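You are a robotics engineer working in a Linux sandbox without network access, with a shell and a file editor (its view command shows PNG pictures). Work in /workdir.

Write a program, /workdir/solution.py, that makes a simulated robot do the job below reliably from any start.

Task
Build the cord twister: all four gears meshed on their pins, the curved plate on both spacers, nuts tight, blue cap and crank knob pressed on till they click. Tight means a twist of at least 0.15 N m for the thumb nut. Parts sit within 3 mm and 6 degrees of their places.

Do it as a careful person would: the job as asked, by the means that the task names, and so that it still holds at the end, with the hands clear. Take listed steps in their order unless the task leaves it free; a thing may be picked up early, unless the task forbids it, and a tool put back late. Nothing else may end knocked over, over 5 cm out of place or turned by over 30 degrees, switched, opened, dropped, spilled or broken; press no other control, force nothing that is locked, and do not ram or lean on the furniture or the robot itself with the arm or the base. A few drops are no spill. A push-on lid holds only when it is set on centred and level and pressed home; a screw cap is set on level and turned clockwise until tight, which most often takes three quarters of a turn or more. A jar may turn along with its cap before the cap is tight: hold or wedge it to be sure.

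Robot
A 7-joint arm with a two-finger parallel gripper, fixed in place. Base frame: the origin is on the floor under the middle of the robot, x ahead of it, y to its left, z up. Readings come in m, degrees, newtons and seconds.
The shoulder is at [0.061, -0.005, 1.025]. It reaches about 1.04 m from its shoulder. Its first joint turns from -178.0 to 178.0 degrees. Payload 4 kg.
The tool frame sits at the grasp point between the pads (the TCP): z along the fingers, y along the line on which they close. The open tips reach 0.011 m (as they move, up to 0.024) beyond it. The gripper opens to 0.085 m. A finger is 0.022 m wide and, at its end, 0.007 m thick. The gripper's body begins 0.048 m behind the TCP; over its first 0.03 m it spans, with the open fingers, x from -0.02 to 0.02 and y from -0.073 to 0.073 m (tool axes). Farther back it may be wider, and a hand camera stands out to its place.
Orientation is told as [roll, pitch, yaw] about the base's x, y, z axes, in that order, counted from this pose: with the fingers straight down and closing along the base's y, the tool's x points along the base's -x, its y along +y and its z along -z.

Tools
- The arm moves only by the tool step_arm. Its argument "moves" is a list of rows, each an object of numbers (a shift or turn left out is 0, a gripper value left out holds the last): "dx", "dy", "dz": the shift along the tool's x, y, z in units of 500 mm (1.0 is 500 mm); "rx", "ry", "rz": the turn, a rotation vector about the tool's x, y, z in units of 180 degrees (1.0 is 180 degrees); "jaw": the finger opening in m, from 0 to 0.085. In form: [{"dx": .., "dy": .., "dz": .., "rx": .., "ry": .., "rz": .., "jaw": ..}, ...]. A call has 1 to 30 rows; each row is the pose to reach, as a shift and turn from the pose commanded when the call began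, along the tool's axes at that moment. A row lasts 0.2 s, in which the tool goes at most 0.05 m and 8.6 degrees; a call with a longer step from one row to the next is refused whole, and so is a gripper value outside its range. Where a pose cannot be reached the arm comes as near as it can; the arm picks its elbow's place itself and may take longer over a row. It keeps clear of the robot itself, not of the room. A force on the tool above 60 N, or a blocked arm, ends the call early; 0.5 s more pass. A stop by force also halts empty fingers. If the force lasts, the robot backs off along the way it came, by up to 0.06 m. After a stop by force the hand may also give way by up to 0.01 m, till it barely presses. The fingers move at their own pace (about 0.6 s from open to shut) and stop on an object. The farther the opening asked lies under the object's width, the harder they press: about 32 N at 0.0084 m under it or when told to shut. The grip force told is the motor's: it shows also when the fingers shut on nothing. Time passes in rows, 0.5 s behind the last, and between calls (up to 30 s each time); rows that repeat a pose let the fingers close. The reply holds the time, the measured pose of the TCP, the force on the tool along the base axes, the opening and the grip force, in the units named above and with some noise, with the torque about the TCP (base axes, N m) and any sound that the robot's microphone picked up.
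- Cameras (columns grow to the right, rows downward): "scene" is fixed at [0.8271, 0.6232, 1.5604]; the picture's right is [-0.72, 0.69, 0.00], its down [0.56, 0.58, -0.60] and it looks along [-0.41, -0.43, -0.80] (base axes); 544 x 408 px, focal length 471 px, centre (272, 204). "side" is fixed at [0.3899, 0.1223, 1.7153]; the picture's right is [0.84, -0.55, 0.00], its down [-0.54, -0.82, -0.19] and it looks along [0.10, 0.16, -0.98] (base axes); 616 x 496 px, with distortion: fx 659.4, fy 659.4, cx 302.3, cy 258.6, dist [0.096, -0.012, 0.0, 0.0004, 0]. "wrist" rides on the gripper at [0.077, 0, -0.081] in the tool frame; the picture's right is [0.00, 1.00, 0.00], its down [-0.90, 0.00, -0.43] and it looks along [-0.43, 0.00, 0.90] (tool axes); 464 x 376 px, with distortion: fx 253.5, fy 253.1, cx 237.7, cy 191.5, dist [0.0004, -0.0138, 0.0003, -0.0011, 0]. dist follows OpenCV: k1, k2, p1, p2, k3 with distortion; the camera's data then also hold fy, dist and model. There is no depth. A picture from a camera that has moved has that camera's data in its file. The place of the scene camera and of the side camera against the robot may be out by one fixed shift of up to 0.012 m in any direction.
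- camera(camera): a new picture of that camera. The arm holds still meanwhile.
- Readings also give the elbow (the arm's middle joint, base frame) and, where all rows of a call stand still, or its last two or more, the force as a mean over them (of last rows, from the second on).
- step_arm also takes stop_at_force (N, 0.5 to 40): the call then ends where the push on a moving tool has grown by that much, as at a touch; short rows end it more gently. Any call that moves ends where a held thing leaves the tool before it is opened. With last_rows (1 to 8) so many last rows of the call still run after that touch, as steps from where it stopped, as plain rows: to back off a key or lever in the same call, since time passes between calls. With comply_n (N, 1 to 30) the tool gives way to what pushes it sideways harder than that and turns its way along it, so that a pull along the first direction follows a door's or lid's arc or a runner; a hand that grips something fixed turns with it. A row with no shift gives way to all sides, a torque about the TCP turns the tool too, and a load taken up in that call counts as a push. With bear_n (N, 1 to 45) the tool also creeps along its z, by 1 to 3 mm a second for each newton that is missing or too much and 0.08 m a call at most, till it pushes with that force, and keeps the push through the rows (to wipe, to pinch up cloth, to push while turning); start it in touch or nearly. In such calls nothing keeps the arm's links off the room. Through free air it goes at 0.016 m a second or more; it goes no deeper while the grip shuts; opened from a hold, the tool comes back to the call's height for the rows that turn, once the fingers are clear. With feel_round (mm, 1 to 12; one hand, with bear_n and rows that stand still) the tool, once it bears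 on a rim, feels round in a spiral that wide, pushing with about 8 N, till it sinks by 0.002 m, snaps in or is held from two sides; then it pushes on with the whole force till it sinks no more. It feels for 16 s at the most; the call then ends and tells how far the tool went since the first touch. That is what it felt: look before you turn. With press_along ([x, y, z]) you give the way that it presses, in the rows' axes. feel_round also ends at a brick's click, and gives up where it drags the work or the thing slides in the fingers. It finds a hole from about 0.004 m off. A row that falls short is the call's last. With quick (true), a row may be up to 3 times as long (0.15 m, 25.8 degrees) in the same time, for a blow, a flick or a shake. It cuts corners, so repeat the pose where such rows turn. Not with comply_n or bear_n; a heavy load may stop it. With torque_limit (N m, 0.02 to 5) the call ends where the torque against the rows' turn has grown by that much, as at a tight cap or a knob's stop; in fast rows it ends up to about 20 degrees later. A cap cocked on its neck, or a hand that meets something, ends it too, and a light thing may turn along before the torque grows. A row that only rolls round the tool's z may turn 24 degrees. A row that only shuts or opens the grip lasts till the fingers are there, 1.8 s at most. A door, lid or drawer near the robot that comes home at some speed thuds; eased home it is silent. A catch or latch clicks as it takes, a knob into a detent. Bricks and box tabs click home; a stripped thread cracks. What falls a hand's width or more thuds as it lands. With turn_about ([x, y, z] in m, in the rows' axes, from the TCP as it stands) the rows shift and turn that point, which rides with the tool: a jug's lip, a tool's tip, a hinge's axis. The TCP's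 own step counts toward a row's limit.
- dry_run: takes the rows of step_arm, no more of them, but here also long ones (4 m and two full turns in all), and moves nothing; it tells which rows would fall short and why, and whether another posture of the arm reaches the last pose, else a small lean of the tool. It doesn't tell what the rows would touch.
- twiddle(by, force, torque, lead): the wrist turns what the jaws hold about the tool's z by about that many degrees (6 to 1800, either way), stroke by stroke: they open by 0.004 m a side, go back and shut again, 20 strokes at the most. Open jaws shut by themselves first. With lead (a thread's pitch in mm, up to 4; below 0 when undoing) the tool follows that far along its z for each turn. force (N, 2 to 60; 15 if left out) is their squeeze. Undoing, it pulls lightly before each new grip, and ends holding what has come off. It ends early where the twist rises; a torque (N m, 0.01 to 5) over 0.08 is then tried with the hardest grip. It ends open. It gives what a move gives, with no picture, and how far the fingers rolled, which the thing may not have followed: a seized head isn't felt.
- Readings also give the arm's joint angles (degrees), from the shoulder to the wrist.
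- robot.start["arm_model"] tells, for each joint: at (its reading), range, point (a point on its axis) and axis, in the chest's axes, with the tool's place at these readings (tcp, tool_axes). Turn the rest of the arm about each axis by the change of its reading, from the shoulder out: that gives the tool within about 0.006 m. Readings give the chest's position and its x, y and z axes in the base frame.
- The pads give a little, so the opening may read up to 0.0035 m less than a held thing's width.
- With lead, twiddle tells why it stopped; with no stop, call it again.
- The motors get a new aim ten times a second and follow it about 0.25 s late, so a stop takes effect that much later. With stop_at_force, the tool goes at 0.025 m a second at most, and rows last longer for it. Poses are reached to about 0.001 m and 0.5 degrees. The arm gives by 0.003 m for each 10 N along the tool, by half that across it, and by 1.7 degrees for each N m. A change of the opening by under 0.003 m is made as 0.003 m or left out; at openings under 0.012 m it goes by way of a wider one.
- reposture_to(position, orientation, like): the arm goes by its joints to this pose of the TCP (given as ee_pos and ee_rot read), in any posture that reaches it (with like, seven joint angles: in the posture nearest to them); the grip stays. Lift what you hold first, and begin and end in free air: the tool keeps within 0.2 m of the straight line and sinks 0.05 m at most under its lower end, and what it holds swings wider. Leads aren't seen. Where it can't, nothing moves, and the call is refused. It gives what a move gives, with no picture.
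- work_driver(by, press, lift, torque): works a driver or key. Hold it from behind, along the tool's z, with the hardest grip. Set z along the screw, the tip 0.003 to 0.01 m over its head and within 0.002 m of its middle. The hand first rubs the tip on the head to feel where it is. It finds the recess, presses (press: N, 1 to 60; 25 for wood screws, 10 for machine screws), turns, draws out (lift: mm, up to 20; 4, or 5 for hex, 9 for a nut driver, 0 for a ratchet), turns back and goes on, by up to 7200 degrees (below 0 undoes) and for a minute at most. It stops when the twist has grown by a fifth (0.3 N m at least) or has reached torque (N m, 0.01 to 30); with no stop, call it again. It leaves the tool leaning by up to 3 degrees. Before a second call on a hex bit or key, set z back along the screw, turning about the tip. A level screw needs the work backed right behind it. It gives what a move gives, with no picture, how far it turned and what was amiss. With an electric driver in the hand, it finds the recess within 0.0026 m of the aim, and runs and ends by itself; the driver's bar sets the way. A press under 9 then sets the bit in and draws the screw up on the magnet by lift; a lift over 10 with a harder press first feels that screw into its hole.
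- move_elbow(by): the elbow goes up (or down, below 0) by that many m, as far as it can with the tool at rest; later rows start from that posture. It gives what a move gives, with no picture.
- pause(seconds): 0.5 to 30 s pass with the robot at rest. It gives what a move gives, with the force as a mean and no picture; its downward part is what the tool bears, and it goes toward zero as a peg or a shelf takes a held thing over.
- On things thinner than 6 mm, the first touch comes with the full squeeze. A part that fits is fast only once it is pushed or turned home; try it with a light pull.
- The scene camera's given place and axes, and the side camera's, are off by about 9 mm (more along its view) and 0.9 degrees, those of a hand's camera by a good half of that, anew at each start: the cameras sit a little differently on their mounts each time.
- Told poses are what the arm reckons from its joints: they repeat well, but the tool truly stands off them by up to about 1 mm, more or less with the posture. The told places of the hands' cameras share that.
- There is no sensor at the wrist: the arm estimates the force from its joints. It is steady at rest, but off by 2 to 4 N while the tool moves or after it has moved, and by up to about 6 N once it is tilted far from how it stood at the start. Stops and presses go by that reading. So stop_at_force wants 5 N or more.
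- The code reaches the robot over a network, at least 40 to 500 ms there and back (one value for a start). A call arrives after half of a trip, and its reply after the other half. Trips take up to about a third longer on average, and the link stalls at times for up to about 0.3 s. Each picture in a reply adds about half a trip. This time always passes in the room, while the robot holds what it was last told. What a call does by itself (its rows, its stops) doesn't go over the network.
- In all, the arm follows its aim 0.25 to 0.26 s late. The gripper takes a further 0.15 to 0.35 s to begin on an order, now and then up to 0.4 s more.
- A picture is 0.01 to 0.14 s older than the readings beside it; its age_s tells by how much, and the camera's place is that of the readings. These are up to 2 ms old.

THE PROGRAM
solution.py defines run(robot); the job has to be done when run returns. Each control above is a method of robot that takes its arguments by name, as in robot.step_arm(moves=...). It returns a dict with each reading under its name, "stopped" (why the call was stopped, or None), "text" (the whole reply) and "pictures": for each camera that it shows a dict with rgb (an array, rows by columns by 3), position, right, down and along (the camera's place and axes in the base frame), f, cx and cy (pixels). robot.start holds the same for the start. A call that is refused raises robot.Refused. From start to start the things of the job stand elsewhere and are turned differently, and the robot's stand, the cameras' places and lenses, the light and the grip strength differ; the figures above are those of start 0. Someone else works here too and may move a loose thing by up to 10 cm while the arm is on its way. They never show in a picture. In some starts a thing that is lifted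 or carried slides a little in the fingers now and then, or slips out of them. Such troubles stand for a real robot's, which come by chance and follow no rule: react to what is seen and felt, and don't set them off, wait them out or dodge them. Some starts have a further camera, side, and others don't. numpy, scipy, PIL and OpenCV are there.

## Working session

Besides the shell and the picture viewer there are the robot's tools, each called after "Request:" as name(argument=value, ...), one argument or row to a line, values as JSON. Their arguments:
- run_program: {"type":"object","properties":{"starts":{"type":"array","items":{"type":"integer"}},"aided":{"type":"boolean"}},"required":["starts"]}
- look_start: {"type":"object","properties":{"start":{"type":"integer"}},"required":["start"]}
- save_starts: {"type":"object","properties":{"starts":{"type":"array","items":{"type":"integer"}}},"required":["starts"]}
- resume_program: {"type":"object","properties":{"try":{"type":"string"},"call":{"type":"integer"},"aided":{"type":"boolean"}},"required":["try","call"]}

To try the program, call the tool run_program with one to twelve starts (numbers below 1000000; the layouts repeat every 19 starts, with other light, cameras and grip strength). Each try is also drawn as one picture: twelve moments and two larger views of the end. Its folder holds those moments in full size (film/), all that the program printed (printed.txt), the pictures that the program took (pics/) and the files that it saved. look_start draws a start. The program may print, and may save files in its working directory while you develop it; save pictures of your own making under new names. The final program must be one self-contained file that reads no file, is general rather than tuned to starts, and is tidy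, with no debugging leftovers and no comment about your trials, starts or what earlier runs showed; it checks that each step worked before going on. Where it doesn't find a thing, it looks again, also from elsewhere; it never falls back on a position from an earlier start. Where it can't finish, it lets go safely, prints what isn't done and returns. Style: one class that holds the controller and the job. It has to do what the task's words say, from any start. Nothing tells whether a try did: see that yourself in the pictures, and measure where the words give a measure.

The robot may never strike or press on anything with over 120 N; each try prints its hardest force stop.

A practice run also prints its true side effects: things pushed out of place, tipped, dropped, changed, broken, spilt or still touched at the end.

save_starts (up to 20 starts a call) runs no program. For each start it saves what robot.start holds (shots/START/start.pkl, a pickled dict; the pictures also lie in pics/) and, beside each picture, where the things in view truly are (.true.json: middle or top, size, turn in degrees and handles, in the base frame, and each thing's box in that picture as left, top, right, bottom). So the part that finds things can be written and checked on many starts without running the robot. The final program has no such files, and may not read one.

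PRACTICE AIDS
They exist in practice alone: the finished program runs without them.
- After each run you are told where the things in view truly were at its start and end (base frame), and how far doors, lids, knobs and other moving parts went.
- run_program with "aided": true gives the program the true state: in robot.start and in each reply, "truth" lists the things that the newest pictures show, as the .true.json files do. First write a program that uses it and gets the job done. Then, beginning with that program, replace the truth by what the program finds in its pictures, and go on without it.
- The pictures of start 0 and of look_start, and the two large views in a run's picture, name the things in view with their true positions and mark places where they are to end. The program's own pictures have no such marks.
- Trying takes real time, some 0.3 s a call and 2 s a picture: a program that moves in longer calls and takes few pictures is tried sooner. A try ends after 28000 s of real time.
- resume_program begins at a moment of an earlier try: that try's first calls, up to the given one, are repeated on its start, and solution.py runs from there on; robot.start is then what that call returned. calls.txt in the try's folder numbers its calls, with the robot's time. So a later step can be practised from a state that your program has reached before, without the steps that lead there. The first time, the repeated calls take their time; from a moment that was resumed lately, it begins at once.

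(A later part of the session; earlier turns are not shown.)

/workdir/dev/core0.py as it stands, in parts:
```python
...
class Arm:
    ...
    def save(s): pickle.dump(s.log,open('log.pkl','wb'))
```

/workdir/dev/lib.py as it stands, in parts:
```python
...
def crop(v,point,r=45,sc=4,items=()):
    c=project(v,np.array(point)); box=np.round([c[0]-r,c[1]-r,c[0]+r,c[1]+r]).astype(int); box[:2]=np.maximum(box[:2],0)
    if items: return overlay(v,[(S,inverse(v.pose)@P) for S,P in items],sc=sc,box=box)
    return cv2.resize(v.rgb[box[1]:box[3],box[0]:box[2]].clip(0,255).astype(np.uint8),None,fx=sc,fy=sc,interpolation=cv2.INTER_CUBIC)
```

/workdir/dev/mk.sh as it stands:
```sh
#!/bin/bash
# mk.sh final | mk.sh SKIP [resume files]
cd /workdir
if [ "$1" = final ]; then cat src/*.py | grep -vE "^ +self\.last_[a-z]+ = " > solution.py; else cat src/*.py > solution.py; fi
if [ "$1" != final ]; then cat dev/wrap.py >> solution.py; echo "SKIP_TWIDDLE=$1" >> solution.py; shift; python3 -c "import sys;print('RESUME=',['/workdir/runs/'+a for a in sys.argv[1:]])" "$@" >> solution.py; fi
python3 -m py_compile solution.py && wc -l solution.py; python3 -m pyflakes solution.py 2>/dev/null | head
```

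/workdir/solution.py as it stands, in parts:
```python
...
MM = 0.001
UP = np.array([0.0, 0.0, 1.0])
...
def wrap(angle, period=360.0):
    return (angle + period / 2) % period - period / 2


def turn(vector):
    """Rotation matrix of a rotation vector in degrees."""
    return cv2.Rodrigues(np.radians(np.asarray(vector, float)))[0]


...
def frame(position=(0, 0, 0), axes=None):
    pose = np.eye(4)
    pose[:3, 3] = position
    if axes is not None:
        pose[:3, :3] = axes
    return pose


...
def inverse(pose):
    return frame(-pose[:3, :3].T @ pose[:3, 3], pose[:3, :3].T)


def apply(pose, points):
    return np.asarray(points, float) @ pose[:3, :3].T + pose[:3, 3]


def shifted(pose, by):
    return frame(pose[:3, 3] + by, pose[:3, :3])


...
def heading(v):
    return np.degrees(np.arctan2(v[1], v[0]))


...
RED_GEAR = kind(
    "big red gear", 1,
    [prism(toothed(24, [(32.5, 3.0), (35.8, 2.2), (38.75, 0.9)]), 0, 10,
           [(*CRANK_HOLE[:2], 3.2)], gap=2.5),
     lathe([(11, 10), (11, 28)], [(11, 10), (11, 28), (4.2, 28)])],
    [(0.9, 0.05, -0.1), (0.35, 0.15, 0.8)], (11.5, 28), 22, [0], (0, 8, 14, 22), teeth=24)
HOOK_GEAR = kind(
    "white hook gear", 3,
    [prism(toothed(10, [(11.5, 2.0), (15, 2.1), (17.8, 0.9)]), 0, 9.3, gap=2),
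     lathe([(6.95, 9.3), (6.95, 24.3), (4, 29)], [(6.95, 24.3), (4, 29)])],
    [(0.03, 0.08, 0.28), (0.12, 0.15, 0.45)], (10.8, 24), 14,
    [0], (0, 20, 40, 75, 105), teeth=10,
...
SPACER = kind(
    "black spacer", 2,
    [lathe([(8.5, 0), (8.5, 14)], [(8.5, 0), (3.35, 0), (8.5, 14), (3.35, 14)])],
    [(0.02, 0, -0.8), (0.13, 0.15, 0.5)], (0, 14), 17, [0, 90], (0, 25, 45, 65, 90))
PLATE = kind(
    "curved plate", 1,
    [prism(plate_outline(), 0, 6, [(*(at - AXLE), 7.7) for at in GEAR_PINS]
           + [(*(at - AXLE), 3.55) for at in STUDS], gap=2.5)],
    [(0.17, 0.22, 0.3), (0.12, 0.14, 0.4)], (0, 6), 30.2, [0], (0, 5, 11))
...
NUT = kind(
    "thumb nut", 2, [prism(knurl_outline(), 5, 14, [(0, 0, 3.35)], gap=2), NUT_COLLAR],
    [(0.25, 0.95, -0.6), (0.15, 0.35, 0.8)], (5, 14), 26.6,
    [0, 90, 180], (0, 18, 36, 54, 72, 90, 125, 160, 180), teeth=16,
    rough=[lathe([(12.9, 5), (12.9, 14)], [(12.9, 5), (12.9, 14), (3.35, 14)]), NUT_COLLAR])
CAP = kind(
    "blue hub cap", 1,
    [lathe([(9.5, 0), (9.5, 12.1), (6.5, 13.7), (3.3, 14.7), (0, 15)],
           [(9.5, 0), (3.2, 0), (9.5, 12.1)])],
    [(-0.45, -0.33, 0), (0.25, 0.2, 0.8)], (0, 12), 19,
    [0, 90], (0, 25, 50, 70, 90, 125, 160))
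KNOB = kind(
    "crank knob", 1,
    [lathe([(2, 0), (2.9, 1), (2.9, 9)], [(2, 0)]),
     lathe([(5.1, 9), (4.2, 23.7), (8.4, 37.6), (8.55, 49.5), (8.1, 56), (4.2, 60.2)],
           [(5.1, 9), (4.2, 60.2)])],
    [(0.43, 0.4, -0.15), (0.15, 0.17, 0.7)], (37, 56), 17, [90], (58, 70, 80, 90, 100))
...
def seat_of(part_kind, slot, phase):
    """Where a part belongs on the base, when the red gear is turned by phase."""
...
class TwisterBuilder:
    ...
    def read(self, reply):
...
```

View /workdir/runs/024_start301/film.png

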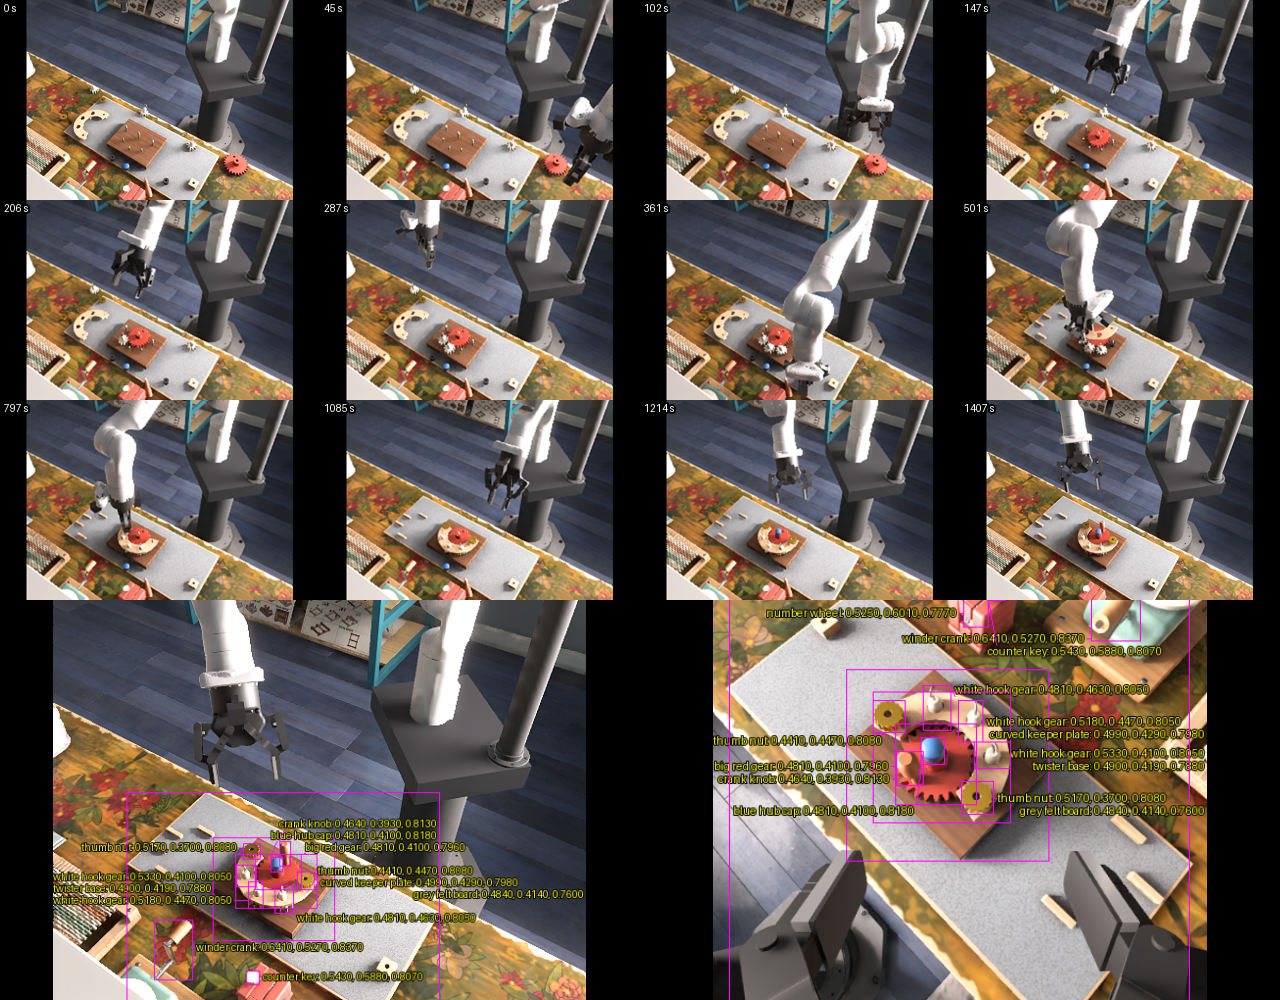

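```bash
cd /workdir; cat > dev/chk.py <<'EOF'
import sys
exec(open('/workdir/solution.py').read())
# per line: start | base | red | 3 hooks | 2 spacers | plate | 2 nuts | cap | knob   (mm, yaw where it matters)
for line in sys.stdin:
    if not line.strip(): continue
    F=[np.array(f.split(),float) for f in line.split('|')]
    B=frame(F[1][:3]*MM,turn([0,0,F[1][3]])); red=F[2]; phase=red[3]-F[1][3]
    top=shifted(B,(793.9-788)*MM*UP*0); loc=lambda f: apply(inverse(B),f[:3]*MM)/MM
    out=[];mesh=[]
    def err(K,f,mid,z):
        best=min(range(K.count),key=lambda s:np.hypot(*(apply(seat_of(K,s,phase),mid)[:2]/MM-loc(f)[:2])))
        S=seat_of(K,best,phase); d=loc(f)[:2]-apply(S,mid)[:2]/MM
        out.append((np.hypot(*d),abs(loc(f)[2]-z),K.name,best))
        return S
    err(RED_GEAR,red,0*UP,8)
    for f in F[3:6]: S=err(HOOK_GEAR,f,0*UP,17); mesh.append(wrap(f[3]-F[1][3]-heading(S[:3,0]),36))
    for f in F[6:8]: err(SPACER,f,0*UP,0)
    err(PLATE,F[8],np.array([0,.0254,0]),10)
    for f in F[9:11]: err(NUT,f,0*UP,20)
    err(CAP,F[11],0*UP,30); err(KNOB,F[12],0*UP,25)
    assert len({o[2:] for o in out})==11
    print(int(F[0][0]),'worst sideways %.1f mm, height %.1f mm; mesh'%(max(o[0] for o in out),max(o[1] for o in out)),np.round(mesh,1),'plate turn',F[8][3]-F[1][3])
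EOF
python3 dev/chk.py <<'EOF'
300|568 430 788 -162|565 441 796 103|580 392 805 167|611 418 805 72|541 396 805 -19|616 461 788|513 428 788|573 418 798 -162|615 461 808|512 428 808|565 442 818|559 465 813
301|490 419 788 -45|481 410 796 -135|481 463 805 -111|518 447 805 -85|533 410 805 122|517 371 788|441 447 788|499 429 798 -45|441 447 808|517 370 808|481 410 818|464 393 813
302|582 166 788 -177|581 177 796 92|546 139 805 100|584 126 805 -107|619 143 805 -25|527 178 788|635 183 788|583 152 798 -178|527 178 808|635 183 808|581 178 818|581 202 813
303|529 312 788 -44|521 304 796 -135|573 305 805 91|519 356 805 -105|556 342 805 101|557 264 788|479 339 788|537 322 798 -44|480 339 808|557 264 808|520 304 818|503 286 813
304|524 383 788 -45|516 375 796 -142|552 411 805 120|568 375 805 38|515 426 805 -16|551 334 788|476 410 788|534 392 798 -45|475 411 808|552 334 808|516 374 818|496 360 813
305|525 383 788 -45|516 375 796 -94|516 427 805 -96|553 411 805 -69|568 375 805 -114|552 334 788|476 411 788|534 393 798 -45|552 334 808|476 411 808|516 375 818|514 350 813
306|524 384 788 -45|516 375 796 -134|568 375 805 -127|516 427 805 -73|552 412 805 134|476 411 788|552 335 788|534 393 798 -45|552 335 808|476 411 808|516 375 818|499 357 813
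307|601 302 788 -44|593 293 796 -146|593 345 805 24|645 294 805 -136|629 330 805 17|553 329 788|630 254 788|611 312 798 -44|553 329 808|630 254 808|593 293 818|573 280 813
308|525 382 788 -45|517 374 796 -138|569 374 805 -123|517 426 805 -140|554 410 805 103|477 410 788|553 334 788|535 392 798 -45|477 410 808|553 334 808|517 374 818|499 357 813
309|312 525 788 -45|304 516 796 -135|340 553 805 -85|356 516 805 86|304 569 805 69|263 553 788|339 476 788|322 534 798 -45|263 553 808|339 476 808|303 516 818|286 499 813
310|560 348 788 -45|551 340 796 -137|603 340 805 164|588 376 805 -79|551 391 805 110|587 300 788|511 375 788|569 357 798 -45|511 375 808|588 300 808|551 339 818|534 323 813
311|504 322 787 -135|495 330 795 95|495 278 803 58|546 330 805 149|531 293 804 66|531 370 788|455 294 786|513 312 797 -135|455 294 806|531 370 808|495 330 817|493 354 812
EOF
grep -c twiddle runs/024_start3*/calls.txt | tr '\n' ' '; python3 - <<'EOF'
from PIL import Image
import glob
ims=[Image.open(f).crop((713,600,1207,1000)).resize((370,300)) for f in sorted(glob.glob('/workdir/runs/024_start3*/film.png'))]
W=Image.new('RGB',(4*370,3*300))
for i,m in enumerate(ims): W.paste(m,(i%4*370,i//4*300))
W.save('/workdir/v/ends024.png')
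EOF
ls runs/024_start301/film | tr '\n' ' '
```

```text
300 worst sideways 1.3 mm, height 0.0 mm; mesh [-7. -3. -4.] plate turn 0.0
301 worst sideways 0.9 mm, height 0.0 mm; mesh [-3. -4. -4.] plate turn 0.0
302 worst sideways 1.1 mm, height 0.0 mm; mesh [-4.4 -4.4 -3.4] plate turn -1.0
303 worst sideways 1.5 mm, height 0.0 mm; mesh [-2.4 -0.4 -1.4] plate turn 0.0
304 worst sideways 0.9 mm, height 0.0 mm; mesh [4.2 3.2 3.2] plate turn 0.0
305 worst sideways 0.9 mm, height 0.0 mm; mesh [2.4 2.4 2.4] plate turn 0.0
306 worst sideways 1.0 mm, height 0.0 mm; mesh [1.4 1.4 1.4] plate turn 0.0
307 worst sideways 1.3 mm, height 0.0 mm; mesh [-5.8 -3.8 -3.8] plate turn 0.0
308 worst sideways 0.9 mm, height 0.0 mm; mesh [-4.2 -3.2 -3.2] plate turn 0.0
309 worst sideways 0.9 mm, height 0.0 mm; mesh [-4. -4. -3.] plate turn 0.0
310 worst sideways 0.9 mm, height 0.0 mm; mesh [-2.8 -2.8 -2.8] plate turn 0.0
311 worst sideways 1.4 mm, height 1.0 mm; mesh [-2. -1. -3.] plate turn 0.0
runs/024_start300/calls.txt:6 runs/024_start301/calls.txt:6 runs/024_start302/calls.txt:6 runs/024_start303/calls.txt:6 runs/024_start304/calls.txt:6 runs/024_start305/calls.txt:6 runs/024_start306/calls.txt:6 runs/024_start307/calls.txt:6 runs/024_start308/calls.txt:6 runs/024_start309/calls.txt:6 runs/024_start310/calls.txt:6 runs/024_start311/calls.txt:6 00_0s.png 01_45s.png 02_102s.png 03_147s.png 04_206s.png 05_287s.png 06_361s.png 07_501s.png 08_797s.png 09_1085s.png 10_1214s.png 11_1407s.png 
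```

View /workdir/v/ends024.png

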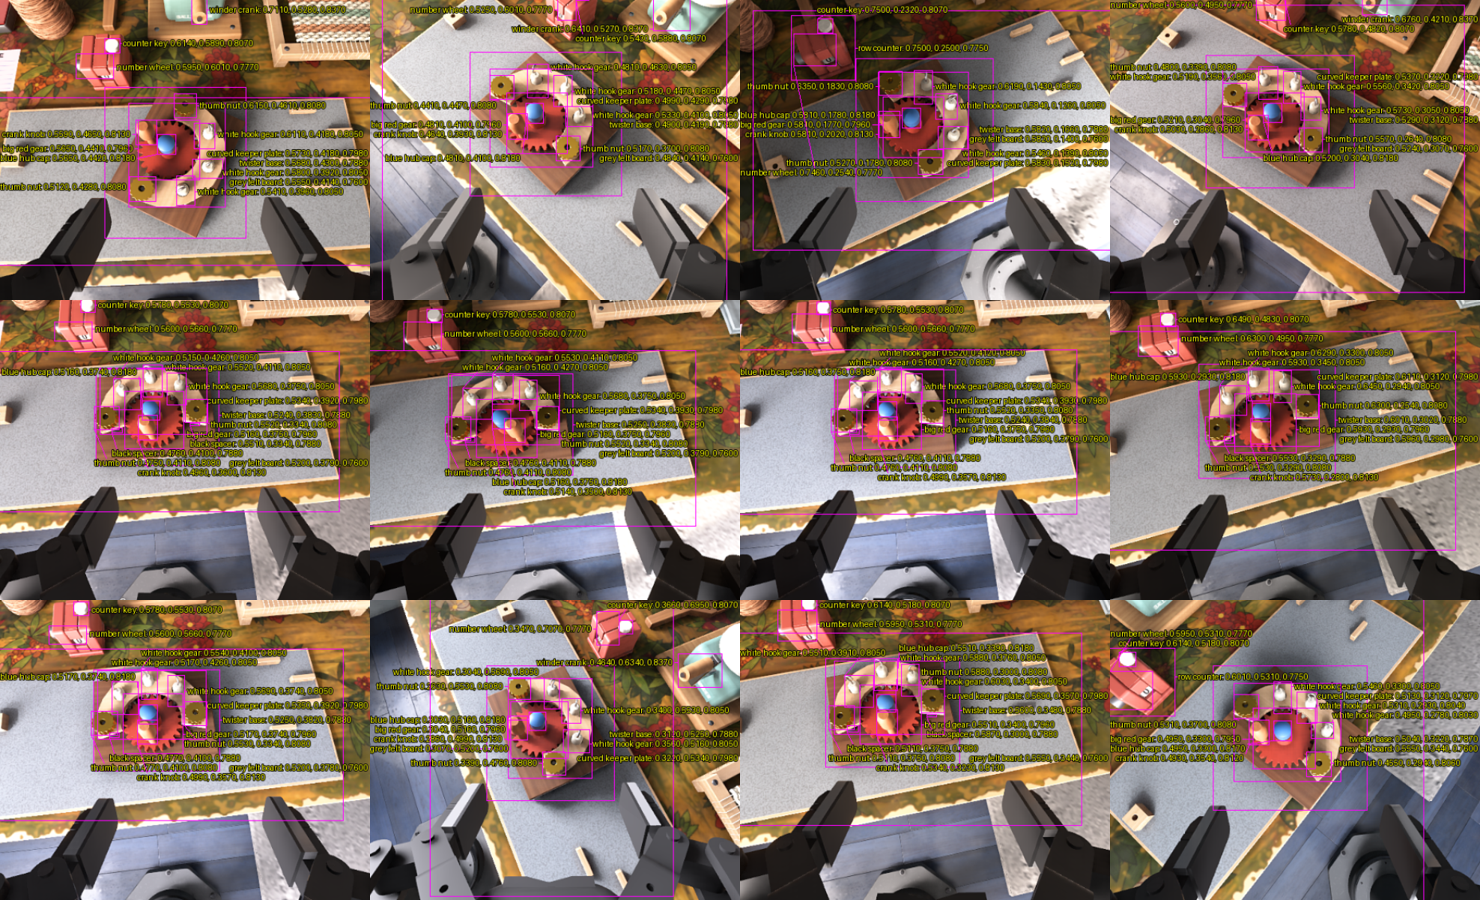

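```bash
cd /workdir; export OMP_NUM_THREADS=1; cp solution.py /workdir/dev/final_024.py; dev/mk.sh 0; python3 dev/fake.py 3; python3 dev/fake.py 8 0.02 | tail -3
```

```text
2301 solution.py
The cord twister is built.
real 13.514153957366943
crank knob: the hand was stopped on its way
The cord twister is built.
real 17.25518274307251
```

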